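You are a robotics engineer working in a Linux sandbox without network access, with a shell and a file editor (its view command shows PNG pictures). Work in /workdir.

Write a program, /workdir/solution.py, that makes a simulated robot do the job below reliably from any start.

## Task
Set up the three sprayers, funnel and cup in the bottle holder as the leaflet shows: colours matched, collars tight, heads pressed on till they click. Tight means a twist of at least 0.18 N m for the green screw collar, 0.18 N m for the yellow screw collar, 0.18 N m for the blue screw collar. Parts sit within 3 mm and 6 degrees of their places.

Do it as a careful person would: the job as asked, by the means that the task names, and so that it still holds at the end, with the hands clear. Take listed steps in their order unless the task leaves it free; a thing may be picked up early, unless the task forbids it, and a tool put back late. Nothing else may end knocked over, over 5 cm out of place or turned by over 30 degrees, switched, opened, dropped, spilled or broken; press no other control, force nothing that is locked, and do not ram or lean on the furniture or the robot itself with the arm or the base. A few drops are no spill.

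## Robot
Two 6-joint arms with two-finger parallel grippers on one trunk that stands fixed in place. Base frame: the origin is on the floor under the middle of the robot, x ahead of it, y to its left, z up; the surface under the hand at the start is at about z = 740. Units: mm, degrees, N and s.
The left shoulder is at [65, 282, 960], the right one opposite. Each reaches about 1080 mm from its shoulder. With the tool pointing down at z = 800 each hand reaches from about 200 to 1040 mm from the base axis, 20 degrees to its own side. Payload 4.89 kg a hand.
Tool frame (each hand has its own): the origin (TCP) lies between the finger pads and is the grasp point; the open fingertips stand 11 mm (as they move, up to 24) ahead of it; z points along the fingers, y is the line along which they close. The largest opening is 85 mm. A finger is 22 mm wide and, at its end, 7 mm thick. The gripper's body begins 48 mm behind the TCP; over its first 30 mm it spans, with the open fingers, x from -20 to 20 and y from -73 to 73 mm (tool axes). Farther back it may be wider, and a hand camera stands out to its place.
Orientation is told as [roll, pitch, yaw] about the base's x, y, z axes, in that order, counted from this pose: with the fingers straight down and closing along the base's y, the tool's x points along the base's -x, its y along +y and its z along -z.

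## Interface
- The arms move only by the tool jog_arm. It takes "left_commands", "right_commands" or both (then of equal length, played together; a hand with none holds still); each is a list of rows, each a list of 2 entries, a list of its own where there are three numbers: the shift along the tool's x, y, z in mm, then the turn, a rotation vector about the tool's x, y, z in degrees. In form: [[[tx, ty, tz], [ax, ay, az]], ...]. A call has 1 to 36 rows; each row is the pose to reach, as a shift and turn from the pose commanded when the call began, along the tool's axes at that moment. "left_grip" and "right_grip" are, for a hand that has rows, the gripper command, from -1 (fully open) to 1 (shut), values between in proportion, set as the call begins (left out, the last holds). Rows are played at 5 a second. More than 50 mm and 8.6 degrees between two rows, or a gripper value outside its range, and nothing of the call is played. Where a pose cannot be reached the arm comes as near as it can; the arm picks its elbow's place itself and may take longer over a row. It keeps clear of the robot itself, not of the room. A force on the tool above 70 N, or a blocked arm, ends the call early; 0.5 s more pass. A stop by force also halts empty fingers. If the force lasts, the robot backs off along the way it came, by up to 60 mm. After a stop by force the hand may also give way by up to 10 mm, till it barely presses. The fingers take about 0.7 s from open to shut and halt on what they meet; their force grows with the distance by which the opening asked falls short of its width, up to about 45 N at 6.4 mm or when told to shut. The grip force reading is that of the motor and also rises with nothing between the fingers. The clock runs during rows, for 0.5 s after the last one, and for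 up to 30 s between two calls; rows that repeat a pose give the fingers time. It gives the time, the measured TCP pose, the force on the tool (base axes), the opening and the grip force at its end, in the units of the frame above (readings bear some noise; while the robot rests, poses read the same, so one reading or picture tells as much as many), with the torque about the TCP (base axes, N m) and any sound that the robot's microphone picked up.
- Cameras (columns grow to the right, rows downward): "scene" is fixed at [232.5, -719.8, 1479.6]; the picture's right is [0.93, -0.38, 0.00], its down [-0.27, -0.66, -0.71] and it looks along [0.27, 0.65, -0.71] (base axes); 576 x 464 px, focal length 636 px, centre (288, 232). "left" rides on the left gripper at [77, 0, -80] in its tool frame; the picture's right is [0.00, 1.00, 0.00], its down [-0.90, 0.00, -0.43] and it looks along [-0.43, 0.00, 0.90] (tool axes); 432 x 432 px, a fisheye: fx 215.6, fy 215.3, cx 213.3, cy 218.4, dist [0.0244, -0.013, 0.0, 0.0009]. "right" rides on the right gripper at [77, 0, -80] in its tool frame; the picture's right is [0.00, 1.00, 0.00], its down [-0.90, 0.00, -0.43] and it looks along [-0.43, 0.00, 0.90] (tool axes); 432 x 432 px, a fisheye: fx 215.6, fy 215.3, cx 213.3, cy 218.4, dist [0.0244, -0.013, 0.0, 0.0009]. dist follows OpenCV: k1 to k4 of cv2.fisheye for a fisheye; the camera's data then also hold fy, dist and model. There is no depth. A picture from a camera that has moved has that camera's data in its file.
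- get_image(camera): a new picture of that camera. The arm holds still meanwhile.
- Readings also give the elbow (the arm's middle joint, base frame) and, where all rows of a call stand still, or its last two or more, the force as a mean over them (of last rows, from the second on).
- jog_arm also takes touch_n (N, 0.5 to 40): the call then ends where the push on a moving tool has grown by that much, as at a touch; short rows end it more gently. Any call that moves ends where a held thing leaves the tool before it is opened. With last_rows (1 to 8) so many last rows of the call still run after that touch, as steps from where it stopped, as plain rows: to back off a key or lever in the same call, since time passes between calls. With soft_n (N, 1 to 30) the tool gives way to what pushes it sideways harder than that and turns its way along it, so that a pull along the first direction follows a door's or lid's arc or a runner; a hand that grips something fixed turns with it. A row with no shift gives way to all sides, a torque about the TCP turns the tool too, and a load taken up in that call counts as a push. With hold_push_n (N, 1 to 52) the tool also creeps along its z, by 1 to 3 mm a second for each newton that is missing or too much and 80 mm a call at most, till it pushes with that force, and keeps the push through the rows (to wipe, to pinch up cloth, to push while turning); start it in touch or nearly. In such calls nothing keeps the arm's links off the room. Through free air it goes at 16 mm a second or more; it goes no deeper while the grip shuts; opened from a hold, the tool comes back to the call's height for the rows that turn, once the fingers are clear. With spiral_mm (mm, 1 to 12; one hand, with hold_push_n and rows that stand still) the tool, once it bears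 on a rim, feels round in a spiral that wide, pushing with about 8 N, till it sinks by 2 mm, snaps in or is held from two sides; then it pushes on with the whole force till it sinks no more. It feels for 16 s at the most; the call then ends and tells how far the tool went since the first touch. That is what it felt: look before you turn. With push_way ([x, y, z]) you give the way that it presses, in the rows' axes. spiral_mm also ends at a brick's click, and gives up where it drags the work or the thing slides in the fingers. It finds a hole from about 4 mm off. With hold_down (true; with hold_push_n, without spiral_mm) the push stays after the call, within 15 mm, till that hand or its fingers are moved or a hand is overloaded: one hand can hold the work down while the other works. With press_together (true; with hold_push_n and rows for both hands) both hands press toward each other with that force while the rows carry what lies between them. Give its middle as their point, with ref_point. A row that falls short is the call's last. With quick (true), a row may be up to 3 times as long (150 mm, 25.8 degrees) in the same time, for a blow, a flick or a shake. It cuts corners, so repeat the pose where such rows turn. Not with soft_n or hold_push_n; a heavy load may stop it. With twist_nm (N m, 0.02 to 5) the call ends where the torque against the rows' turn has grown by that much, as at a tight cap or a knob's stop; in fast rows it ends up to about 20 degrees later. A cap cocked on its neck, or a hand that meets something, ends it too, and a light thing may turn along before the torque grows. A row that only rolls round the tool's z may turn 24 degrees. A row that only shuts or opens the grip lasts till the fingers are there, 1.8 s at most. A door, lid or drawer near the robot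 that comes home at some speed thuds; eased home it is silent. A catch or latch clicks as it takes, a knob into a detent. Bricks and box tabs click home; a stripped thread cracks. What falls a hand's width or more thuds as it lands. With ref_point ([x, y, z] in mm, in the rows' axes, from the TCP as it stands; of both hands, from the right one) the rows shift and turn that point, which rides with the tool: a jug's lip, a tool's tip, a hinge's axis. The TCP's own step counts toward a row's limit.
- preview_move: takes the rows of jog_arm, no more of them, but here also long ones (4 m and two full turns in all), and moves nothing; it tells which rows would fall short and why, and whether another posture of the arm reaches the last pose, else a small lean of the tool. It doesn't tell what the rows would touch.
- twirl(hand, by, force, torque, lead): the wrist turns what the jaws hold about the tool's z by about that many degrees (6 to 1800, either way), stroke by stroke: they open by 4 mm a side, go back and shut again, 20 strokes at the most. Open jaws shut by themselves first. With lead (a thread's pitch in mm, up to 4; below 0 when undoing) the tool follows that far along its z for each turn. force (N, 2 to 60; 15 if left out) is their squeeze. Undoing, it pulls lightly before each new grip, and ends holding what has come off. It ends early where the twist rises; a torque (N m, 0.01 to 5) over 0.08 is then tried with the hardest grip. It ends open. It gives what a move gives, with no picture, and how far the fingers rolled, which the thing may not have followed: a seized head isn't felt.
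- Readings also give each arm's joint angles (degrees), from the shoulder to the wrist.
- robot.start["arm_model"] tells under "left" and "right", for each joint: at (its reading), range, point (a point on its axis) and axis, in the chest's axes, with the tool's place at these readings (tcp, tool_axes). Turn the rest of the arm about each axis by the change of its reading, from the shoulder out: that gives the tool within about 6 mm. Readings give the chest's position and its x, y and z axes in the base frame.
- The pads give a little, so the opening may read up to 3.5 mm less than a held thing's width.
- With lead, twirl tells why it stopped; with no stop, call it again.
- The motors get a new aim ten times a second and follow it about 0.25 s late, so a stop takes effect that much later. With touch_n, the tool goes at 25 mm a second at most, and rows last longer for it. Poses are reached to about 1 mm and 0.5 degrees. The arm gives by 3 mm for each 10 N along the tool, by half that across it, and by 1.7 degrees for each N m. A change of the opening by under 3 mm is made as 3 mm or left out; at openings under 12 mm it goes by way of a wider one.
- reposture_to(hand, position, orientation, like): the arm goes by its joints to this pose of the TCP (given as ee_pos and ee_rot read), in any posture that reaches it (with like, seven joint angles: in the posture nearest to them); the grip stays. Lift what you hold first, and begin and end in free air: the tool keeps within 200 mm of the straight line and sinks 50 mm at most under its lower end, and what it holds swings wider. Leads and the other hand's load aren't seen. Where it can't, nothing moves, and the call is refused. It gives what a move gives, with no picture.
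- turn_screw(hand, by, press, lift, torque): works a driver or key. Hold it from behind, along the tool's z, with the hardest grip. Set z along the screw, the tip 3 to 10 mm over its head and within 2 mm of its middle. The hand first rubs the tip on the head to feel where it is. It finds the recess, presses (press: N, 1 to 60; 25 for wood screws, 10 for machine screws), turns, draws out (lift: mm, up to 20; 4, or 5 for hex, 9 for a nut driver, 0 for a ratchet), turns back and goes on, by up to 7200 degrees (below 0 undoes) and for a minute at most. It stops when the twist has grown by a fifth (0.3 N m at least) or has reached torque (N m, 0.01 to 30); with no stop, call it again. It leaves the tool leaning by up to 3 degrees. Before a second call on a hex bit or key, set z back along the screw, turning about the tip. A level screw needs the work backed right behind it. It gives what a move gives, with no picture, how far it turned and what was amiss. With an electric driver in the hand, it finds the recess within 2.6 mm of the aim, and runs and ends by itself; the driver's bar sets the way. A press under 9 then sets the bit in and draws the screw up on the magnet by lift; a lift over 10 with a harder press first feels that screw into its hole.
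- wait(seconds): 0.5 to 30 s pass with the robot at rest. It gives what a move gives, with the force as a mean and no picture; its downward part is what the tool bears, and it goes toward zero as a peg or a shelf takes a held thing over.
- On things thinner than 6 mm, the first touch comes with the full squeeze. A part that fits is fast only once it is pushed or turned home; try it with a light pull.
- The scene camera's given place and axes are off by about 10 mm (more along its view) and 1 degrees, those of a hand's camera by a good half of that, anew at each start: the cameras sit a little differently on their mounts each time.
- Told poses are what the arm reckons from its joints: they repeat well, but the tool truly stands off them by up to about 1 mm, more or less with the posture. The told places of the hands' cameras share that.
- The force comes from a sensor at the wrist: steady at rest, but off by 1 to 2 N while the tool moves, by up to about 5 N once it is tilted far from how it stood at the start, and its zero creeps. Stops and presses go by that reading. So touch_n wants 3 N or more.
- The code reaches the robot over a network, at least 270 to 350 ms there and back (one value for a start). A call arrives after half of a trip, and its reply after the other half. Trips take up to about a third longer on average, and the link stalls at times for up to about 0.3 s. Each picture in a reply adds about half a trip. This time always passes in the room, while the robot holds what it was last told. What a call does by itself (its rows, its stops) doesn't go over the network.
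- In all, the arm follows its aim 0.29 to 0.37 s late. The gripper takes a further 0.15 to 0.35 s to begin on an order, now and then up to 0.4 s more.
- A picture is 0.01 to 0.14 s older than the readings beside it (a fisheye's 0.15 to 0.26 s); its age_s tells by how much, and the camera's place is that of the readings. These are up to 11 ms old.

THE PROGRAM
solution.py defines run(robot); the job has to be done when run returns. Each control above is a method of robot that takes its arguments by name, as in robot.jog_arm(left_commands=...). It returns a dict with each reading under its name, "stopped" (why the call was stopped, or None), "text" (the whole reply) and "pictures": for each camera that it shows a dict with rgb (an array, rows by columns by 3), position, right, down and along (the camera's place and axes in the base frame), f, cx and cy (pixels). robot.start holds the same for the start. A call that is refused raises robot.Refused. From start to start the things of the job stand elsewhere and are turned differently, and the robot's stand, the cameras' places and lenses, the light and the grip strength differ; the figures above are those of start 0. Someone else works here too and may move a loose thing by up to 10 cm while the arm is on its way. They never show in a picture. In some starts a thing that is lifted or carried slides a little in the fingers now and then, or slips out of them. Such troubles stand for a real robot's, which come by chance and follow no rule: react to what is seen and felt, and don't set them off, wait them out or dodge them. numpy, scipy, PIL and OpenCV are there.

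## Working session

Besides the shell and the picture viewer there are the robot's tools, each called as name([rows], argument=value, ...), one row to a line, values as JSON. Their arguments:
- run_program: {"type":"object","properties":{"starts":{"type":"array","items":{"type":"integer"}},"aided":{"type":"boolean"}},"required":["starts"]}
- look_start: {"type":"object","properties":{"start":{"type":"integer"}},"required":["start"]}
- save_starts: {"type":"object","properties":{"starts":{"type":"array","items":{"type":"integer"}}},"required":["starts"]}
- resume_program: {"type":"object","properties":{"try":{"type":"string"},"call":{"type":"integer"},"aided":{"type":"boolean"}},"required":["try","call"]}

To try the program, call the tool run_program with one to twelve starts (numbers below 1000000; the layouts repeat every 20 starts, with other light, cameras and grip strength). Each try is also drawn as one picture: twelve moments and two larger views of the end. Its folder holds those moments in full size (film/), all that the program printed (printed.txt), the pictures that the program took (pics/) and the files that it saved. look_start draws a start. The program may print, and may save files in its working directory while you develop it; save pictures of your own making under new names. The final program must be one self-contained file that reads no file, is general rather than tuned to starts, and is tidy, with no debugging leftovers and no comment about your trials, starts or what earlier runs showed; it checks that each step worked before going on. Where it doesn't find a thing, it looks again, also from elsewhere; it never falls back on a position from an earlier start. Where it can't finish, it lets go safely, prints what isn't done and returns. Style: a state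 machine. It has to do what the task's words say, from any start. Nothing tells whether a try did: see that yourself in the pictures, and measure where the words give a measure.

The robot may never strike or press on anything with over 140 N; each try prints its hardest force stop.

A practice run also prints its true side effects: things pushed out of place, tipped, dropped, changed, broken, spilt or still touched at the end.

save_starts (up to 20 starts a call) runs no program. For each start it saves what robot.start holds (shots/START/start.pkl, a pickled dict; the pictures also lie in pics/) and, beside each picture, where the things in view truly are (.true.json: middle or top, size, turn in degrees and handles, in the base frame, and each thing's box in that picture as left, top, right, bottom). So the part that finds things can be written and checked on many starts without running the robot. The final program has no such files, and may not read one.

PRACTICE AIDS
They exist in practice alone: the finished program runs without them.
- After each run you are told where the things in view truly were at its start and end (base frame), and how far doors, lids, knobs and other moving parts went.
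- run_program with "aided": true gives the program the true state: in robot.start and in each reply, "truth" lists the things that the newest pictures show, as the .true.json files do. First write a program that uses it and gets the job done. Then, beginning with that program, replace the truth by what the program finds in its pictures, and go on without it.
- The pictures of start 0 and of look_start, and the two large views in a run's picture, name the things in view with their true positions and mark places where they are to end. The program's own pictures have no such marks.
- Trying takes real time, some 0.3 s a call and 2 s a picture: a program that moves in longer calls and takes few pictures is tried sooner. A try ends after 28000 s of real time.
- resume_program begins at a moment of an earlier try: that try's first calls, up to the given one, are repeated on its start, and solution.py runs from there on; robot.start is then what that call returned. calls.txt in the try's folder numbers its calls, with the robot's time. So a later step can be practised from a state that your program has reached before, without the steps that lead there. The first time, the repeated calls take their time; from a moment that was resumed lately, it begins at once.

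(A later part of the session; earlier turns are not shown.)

```bash
cd /workdir; sed -n 1,480p dev/src/70_job.py
```

```text
# ---------------------------------------------------------------- the job

class State(Enum):
    SURVEY = auto()
    CHOOSE = auto()
    SEARCH = auto()
    APPROACH = auto()
    GRIP = auto()
    CARRY = auto()
    ALIGN = auto()
    INSERT = auto()
    PRESS = auto()
    RELEASE = auto()
    CHECK = auto()
    TIGHTEN = auto()
    INSPECT = auto()
    LEAVE = auto()
    DONE = auto()


class GiveUp(Exception):
    """The job cannot be finished."""


SURVEY_HEIGHT = 1035.0
SURVEY_SPOTS = [(480, 330), (650, 330), (810, 330), (810, 110), (650, 110), (480, 110)]
HOLDER_LOOKS = [(-85, 280, 0), (0, 260, 0), (85, 280, 0), (0, 300, -20), (0, 280, 15)]
MOST_TRIES = 12


class Job:
    """The state machine: each state is a method that does one step, checks it and names the next state."""

    def __init__(self, robot):
        self.robot, self.world = robot, World()
        self.arms = [Arm(robot, "left"), Arm(robot, "right")]
        self.part = self.plan = None
        self.held = None  # the held part's pose in the tool's frame
        self.sighted = self.tracing = None  # that pose and the part's outline, as the camera made them out
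        self.pushes = 0

    def step(self, state):
        try:
            return getattr(self, state.name.lower())()
        except (GiveUp, self.robot.Refused) as reason:
            print(f"Stopping: {reason}")
            return State.DONE if state is State.LEAVE else State.LEAVE

    # -- moving and looking

    def use(self, arm):
        """Makes this the working arm; the other one gets out of the way."""
        for other in self.arms:
            if other is not arm and not other.at(other.rest) and not any(self.travel(other, other.rest) for _ in range(2)):
                raise GiveUp(f"the {other.side} arm cannot get out of the way")
        self.arm = arm

    def travel(self, arm, goal, opening=None):
        load = None if self.held is None else self.part
        way = plan_route(self.world, arm, goal, load, self.held)
        arrived = arm.go(*way, step=40 if load is None else 25, opening=opening)
        if not arrived and (load is None or self.holding()):
            arm.barred.append(goal)
        return arrived

    def look_from(self, pose):
        self.travel(self.arm, pose)
        return self.arm.look()

    def look_around(self, point, steep=False):
        """Pictures of a point from all the sides that an arm can get to; steep ones see down between tall things."""
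        yaws, lean = ((-135, -80, 0, 80), 10) if steep else ((-120, -45, 45, 120), -15)

        def lookouts(arm):
            poses = [next((pose for distance, pitch in ((280, lean), (280, 0), (340, -10), (340, 10), (420, 0))
                           for pose in [lookout(point, yaw, distance, pitch)] if np.isfinite(arm.strain(pose))
                           and self.world.crowding(arm.body(pose, WIDEST), 20) == 0), None) for yaw in yaws]
            return sorted((pose for pose in poses if pose is not None), key=arm.roll)

        self.use(max(self.arms, key=lambda arm: len(lookouts(arm)) + 0.5 * (arm is self.arm)))
        return [self.look_from(pose) for pose in lookouts(self.arm)]

    # -- the held part

    def holding(self):
        return -4.5 < self.arm.opening - self.plan.hold.width < 3

    def left_to_go(self):
        """How far the held part is above its goal."""
        return (self.arm.pose @ self.held - self.plan.goal)[2, 3]

    def over_goal(self, height):
        return shifted(self.plan.goal, height * Z) @ invert(self.held)

    def fit_held(self, outline, view, guess, spread):
        """The held part's pose in the tool's frame, and how many edge points bear it out.

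        Between the pads the part can only slide, mostly downwards, and pivot; spread tells how far (mm, degrees).
        """
        pads = view.tool @ frame(apply(self.held, self.plan.hold.middle), swing(Z, unit(view.tool[2, :3] * (1, 0, 1))))
        spreads = np.maximum(np.array([0.25, 0, 1, 0, 1.5, 0]) * spread, 0.2)
        pose, (edges,) = fit_pose(outline, view.tool @ guess, [view], spreads, (4, 3, 2, 2), about=pads)
        return invert(view.tool) @ pose, edges.support()

    def trace_held(self, view):
        self.sighted = self.fit_held(self.part.shape, view, self.held, 1)[0]
        self.tracing = Tracing(view, self.part.shape, view.tool @ self.sighted)

    def follow_slide(self, view):
        """Finds out whether the part has slid in the fingers since it was last seen, and allows for that."""
        middle, down = apply(self.sighted, self.plan.hold.middle), -view.tool[2, :3] * (1, 0, 1)
        still = self.fit_held(self.tracing, view, self.sighted, 0)[1]
        pose, moved = max((self.fit_held(self.tracing, view, shifted(turned(self.sighted, angle * Y, middle), slide * down), 2)
                           for slide in (0, 4, 8, 12) for angle in (0, -6, 6, -12, 12, -20, 20)), key=lambda fit: fit[1])
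        slid = moved - still > max(15, 0.12 * len(self.tracing.points))
        if slid:
            print(f"The {self.part.name} has slid in the fingers.")
            self.held, self.sighted = pose @ invert(self.sighted) @ self.held, pose
        self.part.pose = view.tool @ self.held
        return slid

    def let_go(self):
        """Opens the fingers where they are and lifts them clear."""
        self.held = None
        self.arm.grip(self.plan.opening)
        self.arm.go(shifted(self.arm.aim, HOVER * Z), step=20)

    def lost(self):
        print(f"The {self.part.name} is not in the fingers.")
        self.part.pose, self.part.missing = self.arm.pose @ self.held, True
        self.let_go()
        return State.CHOOSE

    # -- states

    def survey(self):
        """Pictures the table, finds the holder, checks the cameras against it and takes stock."""
        world, views = self.world, []
        for arm in self.arms:
            self.use(arm)
            views += [self.look_from(tool_pose((x, y * arm.sign, SURVEY_HEIGHT), 0)) for x, y in SURVEY_SPOTS]
            learn_table_tint(arm.camera, views)
        volume = ColourVolume(views, (400, -350), (950, 350))
        for guess in volume.candidates(HOLDER.only_marks(HUES), spins(1, step=10), 2):
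            top, close = apply(guess, HOLDER_TOP * Z), []
            for arm in reversed(self.arms):
                self.use(arm)
                arm.camera.correction = frame()
                poses = [lookout(top, *look) for look in HOLDER_LOOKS]
                close += [self.look_from(pose) for pose in poses if np.isfinite(arm.strain(pose))]
            pose, scores = fit_cameras(close + nearest_views(views, top, 4), guess)
            if np.percentile(scores, 15) > FOUND:
                world.holder.pose, world.holder.missing = pose, False
                for arm in self.arms:
                    arm.camera.margin = 2.0
                world.take_stock(views + close)
                if any(thing.missing for thing in world.stands + world.parts):
                    world.take_stock(views + close)  # it is known by now what hides what
                world.map_clutter(views + close)
                return State.CHOOSE
        raise GiveUp("the holder was not found")

    def choose(self):
        """Takes the leaflet's first unfinished step, and in it the part that is easiest to get at."""
        world = self.world
        self.part = next((part for part in world.parts if part.missing), None)
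        if self.part is not None:
            return State.SEARCH
        due = next((due for kinds in LEAFLET_STEPS
                    if (due := [part for part in world.parts if part.kind in kinds and not part.done])), None)
        if due is None:
            return State.INSPECT
        for self.part in due:
            if self.part.kind is not HEADS and self.part.tries and world.seated(self.part):
                self.part.done = self.part.kind is not COLLARS
                return State.CHOOSE if self.part.done else State.TIGHTEN
        self.part, self.plan = plan_next(world, self.arms, due)
        self.part.tries += 1
        if np.isinf(self.plan.cost) or self.part.tries > MOST_TRIES:
            raise GiveUp(f"the {self.part.name} cannot be brought to its place")
        self.part.pose = self.plan.start
        return State.APPROACH

    def search(self):
        """Looks for a missing part where it was last seen, then everywhere; a doubtful sighting gets a second look."""
        world, part = self.world, self.part
        last = world.holder.middle if part.pose is None else part.middle
        spots = sorted(table_grid((380, 610, 840), (-390, -130, 130, 390)).reshape(-1, 3),
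                       key=lambda spot: np.linalg.norm(spot - last))
        for spot in [last] + spots:
            views = self.look_around(np.append(spot[:2], TABLE + 20))
            world.recheck(world.stands + [other for other in world.parts if not other.done], views)
            pose, score = world.take_stock(views, spot, part).get(part, (None, 0))
            if score > HINT and (score < SURE or np.linalg.norm((apply(pose, part.shape.centre) - spot)[:2]) > 70):
                part.pose, part.missing = pose, True
                world.take_stock(views + self.look_around(part.middle, steep=True), part.middle, part)
            if not part.missing:
                return State.CHOOSE
        raise GiveUp(f"the {part.name} was not found")

    def approach(self):
        """Hovers over the part and looks where exactly it is now."""
        part, plan = self.part, self.plan
        self.use(plan.arm)
        if not self.travel(self.arm, shifted(part.pose @ plan.grasp, HOVER * Z), plan.opening):
            return State.CHOOSE
        pose, score = self.world.measure(part, part.pose, [self.arm.look()], 4)
        if score < 0.35:
            print(f"The {part.name} is no longer where it was.")
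            part.missing, part.doubts = True, part.doubts + (part.middle,)
            return State.CHOOSE
        moved, part.pose = distance_between(part.pose, pose), pose
        return State.GRIP if np.all(moved < (6, 10)) else State.CHOOSE

    def grip(self):
        part, plan, arm = self.part, self.plan, self.arm
        tool = part.pose @ plan.grasp
        if not arm.go(shifted(tool, (HOVER - 15) * Z), tool, step=5, touch_n=6) and not arm.at(tool):
            print(f"The hand met something on its way to the {part.name}.")
            arm.go(shifted(tool, HOVER * Z), step=20)
            part.missing = True
            return State.CHOOSE
        arm.grip(0)
        miss = invert(tool) @ arm.pose
        self.held = invert(plan.grasp @ frame(miss[:3, 3] * (1, 0, 1), turn(turn_vector(miss[:3, :3]) * Y)))
        if not self.holding():
            return self.lost()
        self.trace_held(arm.look())
        self.pushes = 0
        on_its_stem = part.kind is HEADS and plan.place.final and np.all(distance_between(part.pose, plan.goal) < (7, 12))
        return State.PRESS if on_its_stem else State.CARRY

    def carry(self):
        """Lifts the part and takes it over its goal; if the way stays barred it brings the part back."""
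        part, plan, arm = self.part, self.plan, self.arm
        part.rolled, part.clicked = 0.0, False
        for attempt in range(4):
            if attempt == 2:
                plan.goal, plan.place = part.pose, Place(part.pose[None], depth=part.kind.depth)
            arm.go(shifted(arm.aim, 30 * Z), step=12)
            arrived = self.holding() and self.travel(arm, self.over_goal(plan.place.depth + 14))
            if not self.holding():
                return self.lost()
            if arrived:
                return State.ALIGN
        raise GiveUp(f"the {part.name} cannot be carried")

    def align(self):
        """Sees how the part sits in the fingers and where exactly it has to go."""
        view = self.arm.look()
        self.follow_slide(view)
        if self.plan.place.final:
            self.plan.goal = frame(self.world.sight_seat(self.part, view), self.plan.goal[:3, :3])
        return State.INSERT

    def insert(self):
        """Lowers the part by touch, and feels for the opening if it stands on the rim."""
        part, place, arm = self.part, self.plan.place, self.arm
        self.pushes += 1
        arm.go(self.over_goal(place.depth + 8), self.over_goal(-8), step=4, touch_n=6)
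        if place.depth and self.holding() and self.left_to_go() > part.kind.slack:
            arm.push_down(9, spiral_mm=5)
        if not self.holding():
            return self.lost()
        if place.depth and self.left_to_go() > part.kind.slack and self.pushes < 3:
            arm.go(shifted(arm.aim, (place.depth + 14 - self.left_to_go()) * Z), step=10)
            return State.ALIGN if self.holding() else self.lost()
        return State.PRESS if part.kind is HEADS and place.final else State.RELEASE

    def press(self):
        """Sets a head straight on its stem and presses it on till it clicks."""
        part, arm = self.part, self.arm
        if self.follow_slide(arm.look()) and self.pushes < 3:
            arm.go(shifted(arm.aim, 20 * Z), step=10)
            return State.ALIGN if self.holding() else self.lost()
        arm.go(frame((arm.aim @ self.held)[:3, 3], self.plan.goal[:3, :3]) @ invert(self.held), step=2)
        for force in (20, 32):
            arm.go(shifted(arm.aim, -24 * Z), step=2, touch_n=force)
            part.done = part.clicked = part.clicked or "snap" in arm.reply["text"] or "click" in arm.reply["text"]
            if part.done:
                break
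        return State.RELEASE

    def release(self):
        self.part.pose = self.arm.pose @ self.held
        self.let_go()
        return State.CHECK

    def check(self):
        """Looks whether the part has stayed where it was put; if in doubt it is looked for from all sides."""
        part = self.part
        felt = (part.pose - self.plan.goal)[2, 3]
        part.pose, score = self.world.measure(part, self.plan.goal, [self.arm.look()], 2)
        if not part.done:
            part.missing = score < FOUND or not -7 < felt < 3 or not upright(part.pose) or (
                self.plan.place.final and (part.kind is HEADS or not self.world.seated(part)))
        return State.CHOOSE

    def tighten(self):
        """Screws a collar down till its twist is well over what counts as tight."""
        part = self.part
        part.tries += 1
        hold = COLLARS.holds[0]
        plans = [Plan(0, arm, hold, grasp_on(part, hold, 0, [frame()])[0]) for arm in self.arms]
        for plan in plans:
            plan.cost, plan.start = easiest(self.world, part, plan, likenesses(part, frame(part.pose[:3, 3])), np.inf)
        self.plan = plan = min(plans, key=lambda plan: plan.cost + 0.3 * (plan.arm is not self.arm))
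        if np.isinf(plan.cost) or part.tries > MOST_TRIES:
            raise GiveUp(f"the {part.name} cannot be tightened")
        self.use(plan.arm)
        arm, tool = plan.arm, plan.start @ plan.grasp
        if not (self.travel(arm, shifted(tool, 35 * Z), plan.opening) and arm.go(tool, step=5, touch_n=6)):
            part.missing = True
        else:
            arm.twirl(1400, force=15, torque=COLLAR_TWIST, lead=THREAD_LEAD)
            part.rolled += arm.reply["fingers rolled"]
            firm = "rose to the torque" in (arm.reply["stopped"] or "")
            part.done = firm and part.rolled > FEWEST_DEGREES
            if part.done:
                part.pose = shifted(part.pose, (TABLE + TIGHT_COLLAR - part.pose[2, 3]) * Z)
            elif firm:
                print(f"The {part.name} has jammed on its thread.")
                arm.twirl(-part.rolled - 120, force=30, lead=-THREAD_LEAD)
                part.rolled, part.missing = 0.0, True
        self.let_go()
        part.pose = self.world.measure(part, part.pose, [arm.look()], 2)[0]
        return State.CHOOSE

    def inspect(self):
        """Looks the whole set over once more; a head that leans is taken in hand again."""
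        world = self.world
        views = self.look_around(world.holder.middle + 60 * Z)
        world.recheck(world.parts, views)
        for head in (part for part in world.parts if part.kind is HEADS and part.done):
            head.pose = world.measure(head, world.measure(head, head.pose, views, 3, True)[0], views, 2, True)[0]
            head.done = distance_between(head.pose, world.seat(head))[1] < (3.5 if head.tries < 4 else 6)
        return State.LEAVE if all(part.done for part in world.parts) else State.CHOOSE

    def leave(self):
        """Sets down what may still be held, takes both hands clear and reports."""
        undone = [part.name for part in self.world.parts if not part.done]
        print("Not done: " + ", ".join(undone) if undone else "The sprayer set is complete.")
        if self.held is not None:
            self.arm.go(shifted(self.arm.aim, (TABLE - self.arm.aim[2, 3]) * Z), step=5, touch_n=5)
            self.let_go()
        self.use(None)
        return State.DONE


def run(robot):
    job, state = Job(robot), State.SURVEY
    while state is not State.DONE:
        state = job.step(state)
```

```bash
cd /workdir; cat dev/src/00_head.py dev/src/20_shapes.py dev/src/60_plan.py
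```

```text
"""Sets up three sprayers, a funnel and a cup in the bottle holder, in the order of the leaflet."""

import copy
import functools
import itertools
from dataclasses import dataclass, field, replace
from enum import Enum, auto

import cv2
import numpy as np
from scipy import ndimage
from scipy.spatial import ConvexHull
from scipy.spatial.transform import Rotation


# ---------------------------------------------------------------- the things and the hand (mm)

GREEN, YELLOW, BLUE, RED, WOOD, WHITE, DARK = range(7)
COLOUR_NAMES = {GREEN: "green", YELLOW: "yellow", BLUE: "blue"}

TABLE = 740.0
HOLDER_TOP, POCKET_FLOOR = 40.0, 6.0
POCKETS = {GREEN: (30.0, 90.0), YELLOW: (30.0, 0.0), BLUE: (30.0, -90.0)}
CUP_HOLE, FUNNEL_HOLE = (-37.0, 45.0), (-37.0, -45.0)
RACK_SLOTS = [(-57.0, 0, 10), (0, 0, 10), (57.0, 0, 10)]
PEG_HEIGHT = 41.5
ON_PEG = frame(PEG_HEIGHT * Z, turn(3 * Y))  # a loose head hangs its nose a little

HOLDER = Shape(
    [(np.vstack([rounded(66, 128, 7, 0), rounded(66, 128, 7, HOLDER_TOP)]), DARK)],
    [(rounded(22.5, 22.5, 3.5, HOLDER_TOP, at), DARK) for at in POCKETS.values()]
    + [(rounded(5.75, 22.4, 0.1, HOLDER_TOP, (x - 31.5, y)), colour) for colour, (x, y) in POCKETS.items()]
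    + [(circle(18.1, HOLDER_TOP, CUP_HOLE), DARK), (circle(6.0, HOLDER_TOP, FUNNEL_HOLE), DARK)])
RACK = Shape([(box((-84, 84), (-30, 30), (0, 8)), WOOD), (box((-84, 84), (-22, 22), (114, 122)), WOOD),
              (box((-84, -75), (-22, 22), (7, 115)), WOOD), (box((75, 84), (-22, 22), (7, 115)), WOOD)])
STAND = Shape([(box((-101, 101), (-51, 51), (0, 10)), WOOD)])
BLOCK = Shape([(box((-26, 26), (-26, 26), (0, 40)), WOOD)], [(circle(6, 40), DARK)])
LEAFLET = Shape([(extrude([(0, 0), (152, 264), (160, 264), (160, 0)], 212), WHITE)])
SHEET = Shape([(extrude([(0, 0), (152, 264), (154, 263), (2, 0)], 212), WHITE)])
PEG = Shape([(lathe((9, 0), (9, PEG_HEIGHT), count=12), WOOD), (lathe((5, 40), (5, 52), count=12), WOOD)])

TUBE = Shape([(lathe((11.6, 112.5), (11.6, 122)), WHITE), (lathe((7.6, 103), (7.6, 113), count=16), WHITE),
              (lathe((3.1, 8), (3.1, 104), count=10), WHITE), (lathe((3.3, 0), (3.3, 8), count=10), DARK)])
CUP = Shape([(lathe((17.4, 0), (17.7, 56)), WHITE)], [(circle(14.3, 56), DARK)])
FUNNEL = Shape([(lathe((5, 27.3), (22.8, 51), (23.4, 61.7)), RED), (lathe((5.4, 1), (5.2, 28), count=12), RED)])


def hoop(outer, inner, bottom, top, count=12):
    """The convex pieces of a ring."""
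    rims = np.stack([circle(radius, z, count=2 * count) for radius in (outer, inner) for z in (bottom, top)])
    return [rims[:, np.arange(2 * k, 2 * k + 3) % (2 * count)].reshape(-1, 3) for k in range(count)]


def bottle_shape(colour):
    body = np.vstack([rounded(20.4, 20.4, 7.8, 0), rounded(21.9, 21.9, 8.8, 2), rounded(21.9, 21.9, 8.8, 88),
                      rounded(17.2, 17.2, 8.3, 98.7)])
    return Shape([(body, colour), (lathe((12.3, 97), (12.3, 121)), colour)], [(circle(8.6, 121), DARK)])


def ring_shape(colour):
    return Shape([(piece, colour) for piece in hoop(17.6, 12.65, 0.6, 9.3)])


def collar_shape(colour):
    return Shape([(lathe((16.5, 0.7), (16.5, 22.2), (15.7, 24.2)), colour), (lathe((5.6, 23), (5.6, 34.5)), WHITE)])


def head_shape(colour):
    body = extrude([(-21.2, 19.3), (35.4, 23.1), (36.7, 37.4), (2.2, 42.3), (-25.9, 33.9)], 10.6)
    return Shape([(body, colour), (box((35.5, 48.1), (-6.3, 6.3), (24, 37)), WHITE),
                  (lathe((11.7, 0), (11.7, 9)), WHITE), (lathe((10, 8), (10, 22)), WHITE),
                  (extrude([(24.2, 23), (31.2, 23.3), (41, -13.1), (37, -13.4)], 4), WHITE)])


@dataclass(frozen=True)
class Hold:
    """A place where the fingers can take a part."""
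    middle: tuple
    width: float
    depth: float  # how far past the middle the fingertips reach when they come from above
    azimuth: float = 0.0  # of the line along which they close, from the part's y
    room: float = 15.0  # how much wider they open


@dataclass(frozen=True)
class Kind:
    name: str
    sides: int  # how often it looks the same in one turn about its axis; 0 if it is round
    holds: tuple  # the best one first
    lying: tuple  # the turns (rotation vectors) that lay it on its side
    entry: float  # height of its foot over the table where it begins to go in
    seat: float  # and where it comes to rest
    slack: float = 2.5  # how far above that a light push may leave it
    stands: bool = True  # on the bare table

    @property
    def depth(self):
        return self.entry - self.seat


ON_ITS_SIDE = ((0, 90, 0),)
FUNNELS = Kind("funnel", 0, (Hold((0, 0, 56), 47, 13), Hold((0, 0, 14), 11, 8)), ((0, 71, 0),), HOLDER_TOP, 11,
               stands=False)
CUPS = Kind("cup", 0, (Hold((0, 0, 48), 35, 11), Hold((0, 0, 28), 35, 11), Hold((0, 0, 10), 35, 8)), ON_ITS_SIDE,
            HOLDER_TOP, POCKET_FLOOR)
BOTTLES = Kind("bottle", 4, (Hold((0, 0, 80), 44, 16), Hold((0, 0, 50), 44, 14), Hold((0, 0, 20), 44, 14)), ON_ITS_SIDE,
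               HOLDER_TOP, POCKET_FLOOR)
RINGS = Kind("neck ring", 0, (Hold((0, 0, 6), 35, 4.4),), ON_ITS_SIDE, 127, 104)
TUBES = Kind("dip tube", 0, (Hold((0, 0, 118), 24, 4.4), Hold((0, 0, 85), 6, 6), Hold((0, 0, 30), 6, 6)),
             ((0, 85.6, 0),), 127, 14.5, stands=False)
COLLARS = Kind("screw collar", 0, (Hold((0, 0, 14), 33, 9),), ON_ITS_SIDE, 136.5, 124)
HEADS = Kind("spray head", 1, (Hold((0, 0, 31), 22, 12), Hold((0, 0, 31), 22, 12, 180), Hold((11, 0, 30), 74, 9, 90),
                               Hold((11, 0, 30), 74, 9, 270)), ((90, 0, 0), (-90, 0, 0)), 151.5, 142.5, 8.3, False)
LEAFLET_STEPS = [(FUNNELS, CUPS), (BOTTLES,), (RINGS,), (TUBES,), (COLLARS,), (HEADS,)]

NOZZLE_HEADING = -90.0
TIGHT_COLLAR, THREAD_LEAD, COLLAR_TWIST = 117.0, 3.0, 0.25
FEWEST_DEGREES = 500  # a collar that is firm after less of a turn sits askew


def finger_reach(opening):
    """How far the fingertips stand ahead of the tool's origin at this opening."""
    return np.sqrt(57.5 ** 2 - (opening / 2 - 5.65) ** 2) - 33.0


@functools.lru_cache(maxsize=None)
def hand_shape(opening):
    """The gripper with its camera and wrist, in the tool frame."""
    tip, pad = finger_reach(opening), opening / 2
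    knuckle = 68.0 + 5.0 * (opening / 85.0) ** 2
    solids = [box((-20, 20), (-25, 25), (-48, -100)), box((-20, 20), (-43, 43), (-70, -100)),
              lathe((40, -97), (40, -200), count=12), lathe((60, -195), (60, -290), count=8),
              box((64, 102), (-15, 15), (-82, -118)), box((35, 70), (-10, 10), (-100, -128)),
              box((-58, -30), (-16, 16), (-80, -122))]
    for side in (np.array([1, 1, 1]), np.array([1, -1, 1])):
        solids += [
            side * np.vstack([box((-11, 11), (pad, pad + 7), (tip,)),
                              box((-11, 11), (pad, pad + 14), (tip - 9, tip - 40))]),
            side * np.vstack([box((-14, 14), (pad, pad + 18), (tip - 37,)),
                              box((-14, 14), (pad, pad + 34), (tip - 45, tip - 54))]),
            side * np.vstack([box((-20, 20), (pad - 1, pad + 14), (tip - 44,)), box((-20, 20), (6, 21), (-82,))]),
            side * np.vstack([box((-10, 10), (pad + 18, pad + 34), (tip - 48,)),
                              box((-10, 10), (40, knuckle), (-72, -93))])]
    return Shape([(corners, DARK) for corners in solids])


# ---------------------------------------------------------------- choosing grasps and routes

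HOVER, STEEPEST = 65.0, 56.0
AWKWARD, DETOUR = 2.5, 4.0  # the cost of a move that is better avoided, and that of setting a part down on the way


@dataclass
class Place:
    """Somewhere to put a part."""
    poses: np.ndarray  # any of these will do
    cost: float = 0.0
    depth: float = 0.0  # how far the part goes in
    final: bool = False


@dataclass
class Plan:
    """How a part is to be moved."""
    cost: float
    arm: Arm = None
    hold: Hold = None
    grasp: np.ndarray = None  # the tool's pose in the part's frame
    start: np.ndarray = None
    goal: np.ndarray = None
    place: Place = None

    @property
    def opening(self):
        return min(self.hold.width + self.hold.room, WIDEST)


def likenesses(part, pose):
    """The poses in which the part looks as it does in this one."""
    if not part.sides and not upright(pose) and not upright(pose @ frame(rotation=DOWN)):
        pose = pose @ frame(rotation=turn(heading(pose[2, :3]) * Z))
    return np.array([pose @ spin for spin in spins(1, step=360 / part.sides if part.sides else 15.0)])


def final_place(world, part):
    return Place(likenesses(part, world.seat(part)), 0.0, part.kind.depth, True)


def spread_over(spots, part, rotations, step):
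    """The poses in which the part rests on one of these spots with one of these rotations, turned any way."""
    return np.array([frame(spot) @ resting(part.shape, turn(yaw * Z) @ rotation)
                     for spot in spots for rotation in rotations for yaw in range(0, 360, step)])


def places_to_stand(world, arms, part, spots):
    """Where the part can be stood up, to be taken anew."""
    if part.kind.stands:
        return [Place(spread_over(spots, part, [np.eye(3)], 15), DETOUR)]
    pegs = [peg.pose @ spin for peg in world.pegs if world.handy(peg.middle, part, arms) for spin in spins(1, PEG_HEIGHT)
            if not world.touches(apply(peg.pose @ spin, part.shape.skin), part, peg)] if part.kind is HEADS else []
    return [Place(np.array(pegs), DETOUR, 12.0)] if pegs else []


def places_to_lie(world, arms, part, spots, onward):
    """Where the part can be laid down so that it is easiest to take on to one of the onward places."""
    rolls = [np.eye(3)] if part.sides == 1 else [np.eye(3), turn(180 * Z)]
    plans = [plan_move(world, arms, part, onward, spread_over([spot], part, [turn(side) @ roll for roll in rolls], 30))
             for side in part.kind.lying for spot in spots]
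    return [Place(plan.start @ frame(rotation=roll)[None], DETOUR + plan.cost)
            for plan in plans if np.isfinite(plan.cost) for roll in rolls]


def grasp_on(part, hold, pitch, poses):
    """The tool's pose on a part, so deep that its fingertips just clear what the part rests on in each of the poses.

    Returns the pose and how poor the grip is, or None if the pads would not cover the hold.
    """
    rotation = turn(hold.azimuth * Z) @ turn(pitch * Y) @ DOWN
    across, depth = (grid.ravel() for grid in np.meshgrid(np.arange(-7, 8), np.arange(hold.depth, 2.4, -0.5)))
    fits = np.ones(len(depth), bool)
    for pose in poses:
        up = pose[2, :3] @ rotation
        room = hold.depth if upright(pose) else pose[2, :3] @ hold.middle - (part.shape.points @ pose[2, :3]).min() - 1.2
        fits &= 11 * abs(up[0]) - across * up[0] - depth * up[2] + (hold.width / 2 + 7) * abs(up[1]) <= room + 0.3
    if not fits.any():
        return None
    flaws = np.where(fits, (hold.depth - depth + 1.2 * np.abs(across)) / 12, np.inf)
    best = flaws.argmin()
    tool = frame(hold.middle + rotation @ (across[best], 0, depth[best] - finger_reach(hold.width)), rotation)
    clear = hand_shape(int(hold.width) + 4).gap(apply(invert(tool), part.shape.skin)).min() > 0
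    return (tool, flaws[best]) if clear else None


def leans(poses, rotation):
    """For each pose of a part: how far from straight down a tool with this rotation on it points (inf if unfit)."""
    tools = poses[:, 2, :3] @ rotation
    angles = np.degrees(np.arccos(np.clip(-tools[:, 2], -1, 1)))
    return np.where((angles < STEEPEST) & (np.abs(tools[:, 1]) < 0.6), angles, np.inf)


def easiest(world, part, plan, poses, limit):
    """Of these poses of the part, the one to which the hand comes down most easily, and what that costs."""
    arm, best = plan.arm, (limit, None)
    costs = [lean / 30 + (max(arm.strain(pose @ plan.grasp), arm.strain(shifted(pose @ plan.grasp, 110 * Z)))
                          if lean / 30 < limit else np.inf) for pose, lean in zip(poses, leans(poses, plan.grasp[:3, :3]))]
    for index in np.argsort(costs):
        if costs[index] >= best[0]:
            break
        body = arm.body(poses[index] @ plan.grasp, plan.opening)
        if not world.touches(body, part):
            cost = costs[index] + world.crowding(np.vstack([body + up * Z for up in (9, 25, 45, 75, 110)]), 10, part)
            best = min(best, (cost, poses[index]), key=lambda choice: choice[0])
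    return best if best[1] is not None else (np.inf, None)


def complete(world, part, plan, starts, limit):
    """Gives the plan its easiest start and goal and adds their cost, or inf if that comes to more than limit."""
    taking, plan.start = easiest(world, part, plan, starts, limit - plan.cost)
    plan.cost += taking
    if np.isfinite(taking):
        putting, plan.goal = easiest(world, part, plan, plan.place.poses, limit - plan.cost)
        plan.cost += putting
    return plan


def plan_move(world, arms, part, places, starts=None):
    """The cheapest way to take the part to one of the places; the tool leans only where it has to."""
    starts, options = likenesses(part, part.pose) if starts is None else starts, []
    for place, (rank, hold), pitch in itertools.product(places, enumerate(part.kind.holds), range(-174, 181, 6)):
        rotation = turn(hold.azimuth * Z) @ turn(pitch * Y) @ DOWN
        ends = [(angles.min(), poses[angles.argmin()]) for poses in (starts, place.poses) for angles in [leans(poses, rotation)]]
        if np.isfinite(ends[0][0] + ends[1][0]) and (made := grasp_on(part, hold, pitch, [pose for _, pose in ends])):
            cost = place.cost + made[1] + 1.0 * (hold.middle != part.kind.holds[0].middle) + abs(ends[0][0] - ends[1][0]) / 100
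            options += [(cost + (ends[0][0] + ends[1][0]) / 30, Plan(cost, arm, hold, made[0], place=place)) for arm in arms]
    best = Plan(np.inf)
    for least, plan in sorted(options, key=lambda option: option[0]):
        if least >= best.cost:
            break
        best = min(best, complete(world, part, plan, starts, best.cost), key=lambda plan: plan.cost)
    return best


def pinch(part, tips):
    """The hold that fingertips at this pose in the part's frame would get, or None if it would not last."""
    pad = apply(tips, box(np.arange(-9, 10, 3), (0,), np.arange(-14, 1, 2)))
    left, right = (100 - part.shape.cast(pad + 100 * way, np.tile(-way, (len(pad), 1)))[0] for way in (tips[:3, 1], -tips[:3, 1]))
    width = left.max() + right.max()
    firm = (left + right > width - 0.8).reshape(7, 8)[1:-1, :-1]
    if 5 < width < WIDEST - 6 and firm.any():
        return Hold(tuple(apply(tips, (0, (left.max() - right.max()) / 2, -3))), width, 3.0, room=6.0)


def plan_rescue(world, arms, part, spots):
    """Any pinch by which a part that lies in a tight spot can be lifted out, to be laid down in the open as it is."""
    place = Place(spread_over(spots, part, [part.pose[:3, :3]], 30), 4 * DETOUR)
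    middles = part.shape.core[np.unique(np.round(part.shape.core / 14), axis=0, return_index=True)[1]]
    best = Plan(np.inf)
    for roll, pitch in sorted(itertools.product((0, -12, 12, -24, 24), (0, -20, 20, -40, 40)), key=np.linalg.norm):
        for middle, yaw in itertools.product(middles, range(0, 360, 15)):
            rotation = part.pose[:3, :3].T @ turn(yaw * Z) @ turn(roll * X) @ turn(pitch * Y) @ DOWN
            if hold := pinch(part, frame(middle + 3 * rotation[:, 2], rotation)):
                grasp = frame(hold.middle + (hold.depth - finger_reach(hold.width)) * rotation[:, 2], rotation)
                if hand_shape(int(hold.width + hold.room)).gap(apply(invert(grasp), part.shape.skin)).min() > 0:
                    for arm in arms:
                        plan = Plan(place.cost + np.linalg.norm(hold.middle - part.shape.centre) / 30, arm, hold, grasp, place=place)
                        best = min(best, complete(world, part, plan, part.pose[None], best.cost), key=lambda plan: plan.cost)
        if np.isfinite(best.cost):
            break
    return best


def plan_aside(world, arms, part):
    """A way to set the part down in the open, from where it can be taken on."""
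    spots = world.free_spots(part, arms)
    standing = places_to_stand(world, arms, part, spots)
    plan = plan_move(world, arms, part, standing)
    if plan.cost > 2 * DETOUR:
        lying = places_to_lie(world, arms, part, spots, standing + [final_place(world, part)])
        plan = plan_move(world, arms, part, standing + lying)
    return plan if np.isfinite(plan.cost) else plan_rescue(world, arms, part, spots)


def plan_next(world, arms, due):
    """Of the parts that are due, the one to move next, and how; or another one that has to get out of the way first."""
    def direct(world, part):
        return plan_move(world, arms, part, [final_place(world, part)])

    aside = functools.partial(plan_aside, world, arms)
    for part in world.parts if due[0].kind is BOTTLES else ():
        if part.kind in (RINGS, COLLARS) and not part.tries and direct(world.ahead(part), part).cost > AWKWARD:
            if np.isfinite((plan := aside(part)).cost):
                return part, plan
    plans = {}
    for part in due:
        if (blocker := world.blocker(part)) is None:
            plans[part] = direct(world, part)
            if plans[part].cost > DETOUR:
                plans[part] = min(plans[part], aside(part), key=lambda plan: plan.cost)
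        elif blocker not in due or world.blocker(blocker) is not None:
            plans[blocker] = aside(blocker)
    if all(np.isinf(plan.cost) for plan in plans.values()):
        plans.update({other: aside(other) for other in world.parts if not other.done and other not in plans
                      and any(np.linalg.norm(other.middle - part.middle) < 110 for part in plans)})
    return min(plans.items(), key=lambda item: item[1].cost - 10 * (not upright(item[0].pose)))


def plan_route(world, arm, goal, load=None, held=None):
    """Waypoints up, across and down to the goal; a load goes no higher than it takes to pass everything with room to spare."""
    ends, best = [arm.aim, goal if load is None else shifted(goal, 20 * Z)], (np.inf, [])
    count = int(max(np.linalg.norm((goal - arm.aim)[:3, 3]) / 24, abs(arm.roll(goal) - arm.roll(arm.aim)) / 6,
                    distance_between(arm.aim, goal)[1] / 6)) + 2
    lowest = max(min(pose[2, 3] for pose in ends), TABLE + 170 if load is None else 0)
    for level in np.arange(lowest, max(lowest, 1100) + 1, 15):
        start, end = (shifted(pose, max(level - pose[2, 3], 0) * Z) for pose in ends)
        way = [arm.between(start, end, share) for share in np.linspace(0, 1, count)]
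        swept = [arm.body(pose, arm.opening)[::2] for pose in way]
        swept += [apply(pose @ held, load.shape.skin) for pose in way if load is not None]
        crowding = world.crowding(np.vstack(swept), 22, load)
        cost = min(crowding, 1e4 - level) + level / 300 + 1e4 * sum(np.isinf(arm.strain(pose)) for pose in way)
        best = min(best, (cost, way), key=lambda route: route[0])
        if crowding == 0:
            break
    return best[1] + [goal]
```

```bash
cd /workdir; cat dev/src/40_world.py dev/src/50_arms.py
```

```text
# ---------------------------------------------------------------- what is known of the table

HINT, FOUND, SURE = 0.2, 0.45, 0.75  # how well a model has to suit the pictures


@dataclass(eq=False)
class Part(Thing):
    kind: Kind = None
    colour: int = None
    done: bool = False
    tries: int = 0
    rolled: float = 0.0  # how far a collar has been screwed on, in degrees
    clicked: bool = False  # whether a head has snapped on
    doubts: tuple = ()  # places where it was expected and then not seen

    @property
    def spot(self):
        """Its place in the holder, from above."""
        return {FUNNELS: FUNNEL_HOLE, CUPS: CUP_HOLE}.get(self.kind) or POCKETS[self.colour]


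def make_parts():
    def coloured(kind, shape_of):
        return [Part(f"{name} {kind.name}", shape_of(colour), sides=kind.sides, kind=kind, colour=colour)
                for colour, name in COLOUR_NAMES.items()]

    return ([Part("funnel", FUNNEL, kind=FUNNELS), Part("cup", CUP, kind=CUPS)] + coloured(BOTTLES, bottle_shape)
            + coloured(RINGS, ring_shape) + coloured(TUBES, lambda colour: TUBE) + coloured(COLLARS, collar_shape)
            + coloured(HEADS, head_shape))


def spins(sides, height=0.0, step=15.0):
    """The upright poses, at this height, in which a thing with so many like sides looks different."""
    return [frame(height * Z, turn(yaw * Z)) for yaw in (np.arange(0, 360 / sides, step) if sides else [0])]


def resting(shape, rotation, height=0.0):
    """The pose with this rotation whose middle is over the origin and whose lowest point is at this height."""
    middle = rotation @ shape.centre
    return frame((-middle[0], -middle[1], height - (shape.points @ rotation[2]).min()), rotation)


def tumbles(part, height):
    """Poses in which a part that has fallen may lie or lean."""
    tilts = [turn(vector) for vector in part.kind.lying]
    if part.sides != 1:
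        tilts += [turn(angle * Y) for angle in (20, 45, 65, 110, 135, 180)]
    step = 7.5 if part.shape.radius > 55 else 15.0
    return [resting(part.shape, spin[:3, :3] @ tilt, height) for tilt in tilts for spin in spins(1, step=step)]


def upright(pose, limit=8.0):
    return angle_between(pose[:3, 2], Z) < limit


def nearest_views(views, point, count):
    return sorted((view for view in views if view.shows(point)), key=lambda view: np.linalg.norm(view.eye - point))[:count]


class World:
    def __init__(self):
        self.holder = Thing("holder", HOLDER, sides=1)
        self.rack = Thing("tube rack", RACK, sides=2)
        self.stands = [self.rack, Thing("head stand", STAND, sides=2), Thing("funnel block", BLOCK, sides=4)]
        self.parts = make_parts()
        self.pegs, self.leaflets, self.clutter = [], [], None

    def things(self, *left_out):
        return [thing for thing in [self.holder] + self.stands + self.pegs + self.parts + self.leaflets
                if not thing.missing and thing not in left_out]

    def part(self, kind, colour):
        return next(part for part in self.parts if part.kind is kind and part.colour == colour)

    def seat(self, part):
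        """The part's pose in the holder."""
        return self.holder.pose @ frame((*part.spot, part.kind.seat), turn(NOZZLE_HEADING * Z))

    def open_seats(self, part):
        """The places in the holder that this part may have got into."""
        return [self.seat(other) for other in self.parts if other.kind is part.kind and not other.done and part.tries]

    def seated(self, part):
        """Whether the part is in its place, within 3 mm and 5 degrees; a collar may be screwed down from there."""
        seat = self.seat(part)
        across, up = np.linalg.norm((part.pose - seat)[:2, 3]), (part.pose - seat)[2, 3]
        off = wrap(heading(part.pose[:3, 0]) - heading(seat[:3, 0]), 360 / part.sides) if part.sides else 0
        lowest = TIGHT_COLLAR - part.kind.seat - 3 if part.kind is COLLARS else -3
        return across < 3 and lowest < up < 3 and abs(off) < 5 and upright(part.pose, 5)

    def blocker(self, part):
        """The stray part that takes up this part's place, if there is one."""
        points = apply(self.seat(part), part.shape.skin)
        return next((other for other in self.parts
                     if other is not part and not other.done and not other.missing and other.gap(points, 1) < 0), None)

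    def ahead(self, part):
        """The world as it will be if this part is the last of its step to go in."""
        step = next(index for index, kinds in enumerate(LEAFLET_STEPS) if part.kind in kinds)
        world = copy.copy(self)
        world.parts = [replace(other, pose=self.seat(other))
                       if other is not part and any(other.kind in kinds for kinds in LEAFLET_STEPS[:step + 1]) else other
                       for other in self.parts]
        return world

    def sight_seat(self, part, view):
        """The middle of the part's place, going by where this view shows the thing that takes it."""
        if part.kind in (FUNNELS, CUPS, BOTTLES):
            base, spot = self.holder, part.spot
        else:
            base, spot = self.part(COLLARS if part.kind is HEADS else BOTTLES, part.colour), (0, 0)
        pose, _ = fit_pose(base.shape, base.pose, [view], (0.5, 0.5, 0.01, 0.01, 0.01, 0.05), (4, 2, 2), self.things(base))
        return np.append(apply(pose, (*spot, 0))[:2], TABLE + part.kind.seat)

    def support(self, point):
        """The height over the table of what would bear a thing that stands at this point."""
        local = apply(invert(self.holder.pose), point)[:2]
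        if min(np.linalg.norm(local - spot) for spot in [*POCKETS.values(), CUP_HOLE, FUNNEL_HOLE]) < 14:
            return POCKET_FLOOR
        tops = [thing.shape.points[:, 2].max() for thing in [self.holder] + self.stands[1:]
                if not thing.missing and thing.gap(np.array([[*point[:2], TABLE + 5]]), 1) < 0]
        return max(tops, default=0.0)

    def standing_guesses(self, thing, volume):
        """Upright poses that are worth a closer look."""
        if thing in self.stands:
            return volume.candidates(thing.shape, spins(thing.sides, step=7.5), 3)
        seats = self.open_seats(thing)
        if thing.kind is TUBES:
            return seats + [self.rack.pose @ frame(slot) for slot in RACK_SLOTS if not self.rack.missing]
        if thing.kind is HEADS:
            poses = volume.candidates(thing.shape, [spin @ ON_PEG for spin in spins(1)], 3)
            return seats + poses + [turned(pose, 180 * Z, apply(pose, 7 * X)) for pose in poses]
        sign = CUP.only_marks([DARK]) if thing.kind is CUPS else thing.shape
        poses = volume.candidates(sign, spins(thing.sides) + spins(thing.sides, HOLDER_TOP), 6)
        return seats + [frame((*pose[:2, 3], TABLE + self.support(pose[:3, 3]))) @ spin
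                        for pose in poses for spin in spins(thing.sides, step=30)]

    def measure(self, thing, guess, views, loose, free=False):
        """The thing's pose near a guess, and how well it suits the views.

        loose is how far off the guess may be (mm); its height and lean are trusted unless free is set.
        """
        middle = apply(guess, thing.shape.centre)
        views = nearest_views(views, middle, 8 if free else 4)
        if not views:
            return guess, 0.0
        height, lean = (loose, 2 * loose) if free else (0.05 if len(views) < 3 else 0.3, 0.02)
        spread = (loose, loose, height, lean, lean, 2 * loose if thing.sides or not upright(guess) else 0.01)
        reach = np.clip(1.2 * loose * views[0].focal[0] / np.linalg.norm(views[0].eye - middle), 2, 10).round()
        others = self.things(thing)
        pose, found = fit_pose(thing.shape, guess, views, spread, (reach, reach // 2 + 1, 2, 2), others, frame(middle))
        return pose, agreement(found) * ramp(colour_match(thing.shape, pose, views, others), 0.2, 0.65)

    def vacant(self, thing, pose, leeway=2.5):
        """Whether the thing can be there without reaching deeper than leeway into a known one."""
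        points, open_things = apply(pose, thing.shape.core), [self.holder] + self.pegs
        if thing in self.parts and upright(pose, 30):
            open_things += self.stands + [part for part in self.parts if part.done and thing.kind in (RINGS, TUBES, COLLARS)]
        return all(np.mean(other.shape.gap(apply(invert(other.pose), points)) < -leeway) < 0.05
                   for other in self.things(thing, *open_things) if other.gap(points, 1) < 1)

    def standing_matches(self, thing, views, volume):
        return [self.measure(thing, guess, views, 7) for guess in self.standing_guesses(thing, volume)
                if self.vacant(thing, guess, 6)]

    def fallen_matches(self, part, views, volume):
        """Fits of a part that may lie in any way; one that leans has to fit clearly better than one that lies flat."""
        def best_fits(guesses, free):
            fits = [self.measure(part, guess, views, 7, free) for guess in guesses if self.vacant(part, guess, 6)]
            return sorted(fits, key=lambda fit: -fit[1])[:10]

        def doubt(pose):
            missed = sum(np.linalg.norm(apply(pose, part.shape.centre) - place) < 15 for place in part.doubts)
            return 0.12 * missed + 0.2 * (not self.touches(apply(pose, part.shape.skin), part, room=4))

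        perched = [seat @ spin for seat in self.open_seats(part) for share in (0.5, 1)
                   for spin in spins(part.sides, share * part.kind.depth)]
        flat = best_fits(perched + volume.candidates(part.shape, tumbles(part, 0) + tumbles(part, HOLDER_TOP)[::2], 4, 24), False)
        wedged = [] if part.pose is None else [part.pose]
        if part.shape.colours[0] in HUES:
            wedged += StrayColours(part.shape, views, self.things(part), volume.middle).candidates(part.sides)[:80]
        leaning = [self.measure(part, self.measure(part, pose, views, 6, True)[0], views, 3, True)
                   for pose, _ in flat + best_fits(wedged, True)]
        return [(pose, score - doubt(pose)) for pose, score in flat + [(pose, score - 0.07) for pose, score in leaning]]

    def take_stock(self, views, around=None, fallen=None):
        """Searches the table, or the piece around a point, for what is missing; returns each thing's best match.

        All are taken to stand upright, but for the part that is named as fallen.
        """
        low, high = (WORK_LOW, WORK_HIGH) if around is None else np.clip([around[:2] - 230, around[:2] + 230], WORK_LOW, WORK_HIGH)
        volume, best = ColourVolume(views, low, high), {}
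        for group in (self.stands, self.parts):
            matches = []
            for thing in (thing for thing in group if thing.missing):
                fits = self.standing_matches(thing, views, volume)
                if thing is fallen and max((score for _, score in fits), default=0) < SURE:
                    fits += self.fallen_matches(thing, views, volume)
                matches += [(score, pose, thing) for pose, score in fits]
            for score, pose, thing in sorted(matches, key=lambda match: -match[0]):
                if thing not in best and self.vacant(thing, pose):
                    best[thing] = pose, score
                    if score > FOUND or score > 0.3 and group is self.stands:
                        free = thing is fallen and thing.kind is HEADS
                        thing.pose, thing.missing = self.measure(thing, pose, views, 3, free)[0], False
        self.note_pegs()
        return best

    def note_pegs(self):
        """Each head that stands at the height of the pegs tells where one of them is."""
        for head in self.parts:
            if head.kind is HEADS and not head.missing and upright(head.pose) and abs(head.pose[2, 3] - TABLE - PEG_HEIGHT) < 3:
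                foot = np.append(head.pose[:2, 3], TABLE)
                self.pegs = [peg for peg in self.pegs if np.linalg.norm(peg.pose[:3, 3] - foot) > 40]
                self.pegs.append(Thing("peg", PEG, frame(foot), missing=False))

    def recheck(self, things, views):
        """Marks as missing those things that the views should show well and do not."""
        for thing in things:
            near = [] if thing.missing else [view for view in nearest_views(views, thing.middle, 4)
                                            if np.linalg.norm(view.eye - thing.middle) < 400]
            seen = sum(len(find_edges(view, thing.shape, thing.pose, 2, self.things(thing)).points) for view in near)
            if len(near) > 1 and seen > 80 and self.measure(thing, thing.pose, near, 3)[1] < 0.25:
                thing.missing, thing.done = True, False

    def map_clutter(self, views):
        """Finds the leaflet behind the holder and those of the neighbours, then whatever else is in the way."""
        for sideways in (np.arange(-50, 51, 25), np.arange(450, 701, 25), -np.arange(450, 701, 25)):
            guesses = [self.holder.pose @ frame((x, y, 0)) for x in range(130, 210, 15) for y in sideways]
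            near = sorted(views, key=lambda view: np.linalg.norm(view.eye - guesses[len(guesses) // 2][:3, 3]))[:8]
            fits = [fit_pose(SHEET, guess, near, (20, 20, 0.01, 0.01, 0.01, 3), (10, 6, 3, 2), self.things())
                    for guess in guesses]
            pose, found = max(fits, key=lambda fit: agreement(fit[1]))
            if agreement(found) > 0.25:
                self.leaflets.append(Thing("leaflet", LEAFLET, pose, missing=False))
        self.clutter = Clutter(views, self.things())

    def touches(self, points, *left_out, room=0.6):
        """Whether the points meet the table or a known thing."""
        return min([points[:, 2].min() - TABLE] + [thing.gap(points, room) for thing in self.things(*left_out)]) < room

    def crowding(self, points, room, *left_out):
        """0 if the points keep this much room from everything, more if not, and inf if they are in a known thing."""
        gaps = np.array([points[:, 2].min() - TABLE] + [thing.gap(points, room) for thing in self.things(*left_out)])
        if gaps.min() < 0.6:
            return np.inf
        if self.clutter is not None:
            gaps = np.append(gaps, self.clutter.gap(points, room + 4) - 4)
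        return float(3 * np.sum(np.clip(1 - gaps / room, 0, 3) ** 3))

    def handy(self, point, part, arms):
        """Whether one of the arms reaches both this point and the part's place."""
        return any(arm.reaches(point) and arm.reaches(self.seat(part)[:3, 3]) for arm in arms)

    def free_spots(self, part, arms):
        """A few handy places on the table, in front of the holder, that have the most room around them."""
        def room(spot):
            points = np.array([spot + 10 * Z, spot + 100 * Z])
            return min([self.clutter.gap(points, 130)] + [thing.gap(points, 130) for thing in self.things(part)])

        cells = [cell for cell in table_grid(np.arange(410, 680, 20), np.arange(-300, 301, 20)).reshape(-1, 3)
                 if self.handy(cell, part, arms)]
        spots = []
        for cell in sorted(cells, key=lambda cell: 0.05 * np.linalg.norm(cell - part.middle) - room(cell)):
            if len(spots) < 4 and all(np.linalg.norm(cell - spot) > 90 for spot in spots):
                spots.append(cell)
        return spots


# ---------------------------------------------------------------- arms

DOWN = np.diag([-1.0, 1.0, -1.0])
WIDEST = 85.3
JOINT_HOUSING = 68 * unit(np.array([corner for corner in itertools.product((-1, 0, 1), repeat=3) if any(corner)]))


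def tool_pose(position, yaw):
    """The pose of a tool that points straight down."""
    return frame(position, turn(yaw * Z) @ DOWN)


def lookout(point, yaw, distance, pitch):
    """The tool pose from which the camera has this point well in view."""
    rotation = turn(yaw * Z) @ turn(pitch * Y) @ DOWN
    return frame(point - rotation @ (CAMERA_MOUNT[:3, 3] + distance * np.array([-0.3, 0, 0.954])), rotation)


def distance_between(a, b):
    """How far two poses are apart, in mm and in degrees."""
    move = invert(a) @ b
    return np.array([np.linalg.norm(move[:3, 3]), np.linalg.norm(turn_vector(move[:3, :3]))])


class Arm:
    """One arm with its gripper and camera; keeps track of the pose that was last commanded."""

    def __init__(self, robot, side):
        self.robot, self.side, self.camera = robot, side, Camera()
        self.sign = 1 if side == "left" else -1
        self.shoulder = np.array([60.0, 420.0 * self.sign, 960.0])
        self.rest = tool_pose((450, 450 * self.sign, 1100), 0)
        self.barred = []  # poses that it has failed to get to
        self.reply = robot.start
        self.aim = self.pose

    def read(self, name):
        return np.array(self.reply[f"{self.side}_{name}"], float)

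    @property
    def pose(self):
        rotation = Rotation.from_euler("xyz", self.read("ee_rot"), degrees=True).as_matrix()
        return frame(self.read("ee_pos"), rotation @ DOWN)

    @property
    def opening(self):
        return float(self.read("opening"))

    def at(self, pose):
        return bool(np.all(distance_between(pose, self.pose) < (4, 2)))

    def wrist(self, position, axis):
        """For a tool at this position and along this axis: the way its last link points, and the two joints before it."""
        offset = position - 242 * axis - self.shoulder
        out = np.arctan2(offset[1], offset[0]) + self.sign * np.arcsin(134 / max(np.hypot(*offset[:2]), 134))
        side = np.array([-np.sin(out), np.cos(out), 0])
        link = unit(np.cross(axis, side))
        joint = self.shoulder + offset - 100 * link
        return link, joint, joint + 127 * self.sign * side

    def roll(self, pose):
        """The angle of the last joint, from the middle of its range."""
        return -heading(-self.wrist(pose[:3, 3], pose[:3, 2])[0] @ pose[:3, :3] * (1, -1, 1))

    def strain(self, pose):
        """How awkward the pose is for this arm: near 0 if easy, inf if out of reach."""
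        forearm = self.wrist(pose[:3, 3], pose[:3, 2])[2] - self.shoulder
        stretch, roll = np.linalg.norm(forearm), self.roll(pose)
        across = -self.sign * (pose[1, 3] - 150 * pose[1, 2])
        if stretch > 808 or np.hypot(*forearm[:2]) < 150 or forearm[0] < 40 or abs(roll) > 165 or across > 270:
            return np.inf
        return (0.1 * (roll / 150) ** 2 + 0.3 * ramp(abs(roll), 145, 165) + 0.3 * ramp(stretch, 700, 808)
                + 0.3 * ramp(across, -100, 400) + 4 * sum(np.all(distance_between(pose, bar) < (80, 25)) for bar in self.barred))

    def reaches(self, point):
        """Whether the hand can come straight down on this point."""
        return np.isfinite(self.strain(tool_pose(point + 140 * Z, 0)))

    def body(self, pose, opening):
        """Points on the hand and wrist."""
        _, inner, outer = self.wrist(pose[:3, 3], pose[:3, 2])
        return np.vstack([apply(pose, hand_shape(int(opening)).skin)]
                         + [centre + JOINT_HOUSING for centre in (inner, (inner + outer) / 2, outer)])

    def between(self, start, goal, share):
        """A pose on the way from start to goal, along which the last joint turns evenly within its range."""
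        position, axis = ((1 - share) * start[:3, column] + share * goal[:3, column] for column in (3, 2))
        axis, roll = unit(axis), (1 - share) * self.roll(start) + share * self.roll(goal)
        x = -turn(-roll * axis) @ self.wrist(position, axis)[0]
        return frame(position, np.column_stack([x, np.cross(axis, x), axis]))

    def jog(self, poses, opening=None, **options):
        """Plays one call of rows; True if the tool got to the last one."""
        moves = [invert(self.aim) @ pose for pose in poses]
        rows = {f"{self.side}_commands": [[move[:3, 3].tolist(), turn_vector(move[:3, :3]).tolist()] for move in moves]}
        if opening is not None:
            rows[f"{self.side}_grip"] = float(np.clip(1 - 2 * opening / WIDEST, -1, 1))
        self.reply = self.robot.jog_arm(**rows, **options)
        arrived = not self.reply["stopped"] and self.at(poses[-1])
        if not arrived or "hold_push_n" in options:
            self.aim = self.pose
        else:
            free = not options and np.linalg.norm(moves[-1][:3, 3]) > 15
            self.aim = blend(poses[-1], self.pose, 0.6 * free)
        return arrived

    def go(self, *goals, step=40.0, opening=None, **options):
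        """Moves through the goals in straight lines; True if the tool got to the last one."""
        poses = []
        for start, goal in zip((self.aim,) + goals, goals):
            count = int(max(distance_between(start, goal) / (step, 6.5))) + 1
            poses += [blend(start, goal, k / count) for k in range(1, count + 1)]
        calls = np.array_split(np.array(poses), -(-len(poses) // 26))
        return all(self.jog(rows, opening, **options) for rows in calls)

    def grip(self, opening):
        self.jog([self.aim] * 2, opening)

    def push_down(self, force, **options):
        """Bears down with this force where the tool stands."""
        self.jog([self.aim] * 5, hold_push_n=force, push_way=(-self.aim[2, :3]).tolist(), **options)

    def twirl(self, by, **options):
        self.reply = self.robot.twirl(hand=self.side, by=by, **options)
        self.aim = self.pose

    def look(self):
        picture = self.robot.get_image(camera=self.side)["pictures"][self.side]
        return View(picture, self.camera, self.opening)
```

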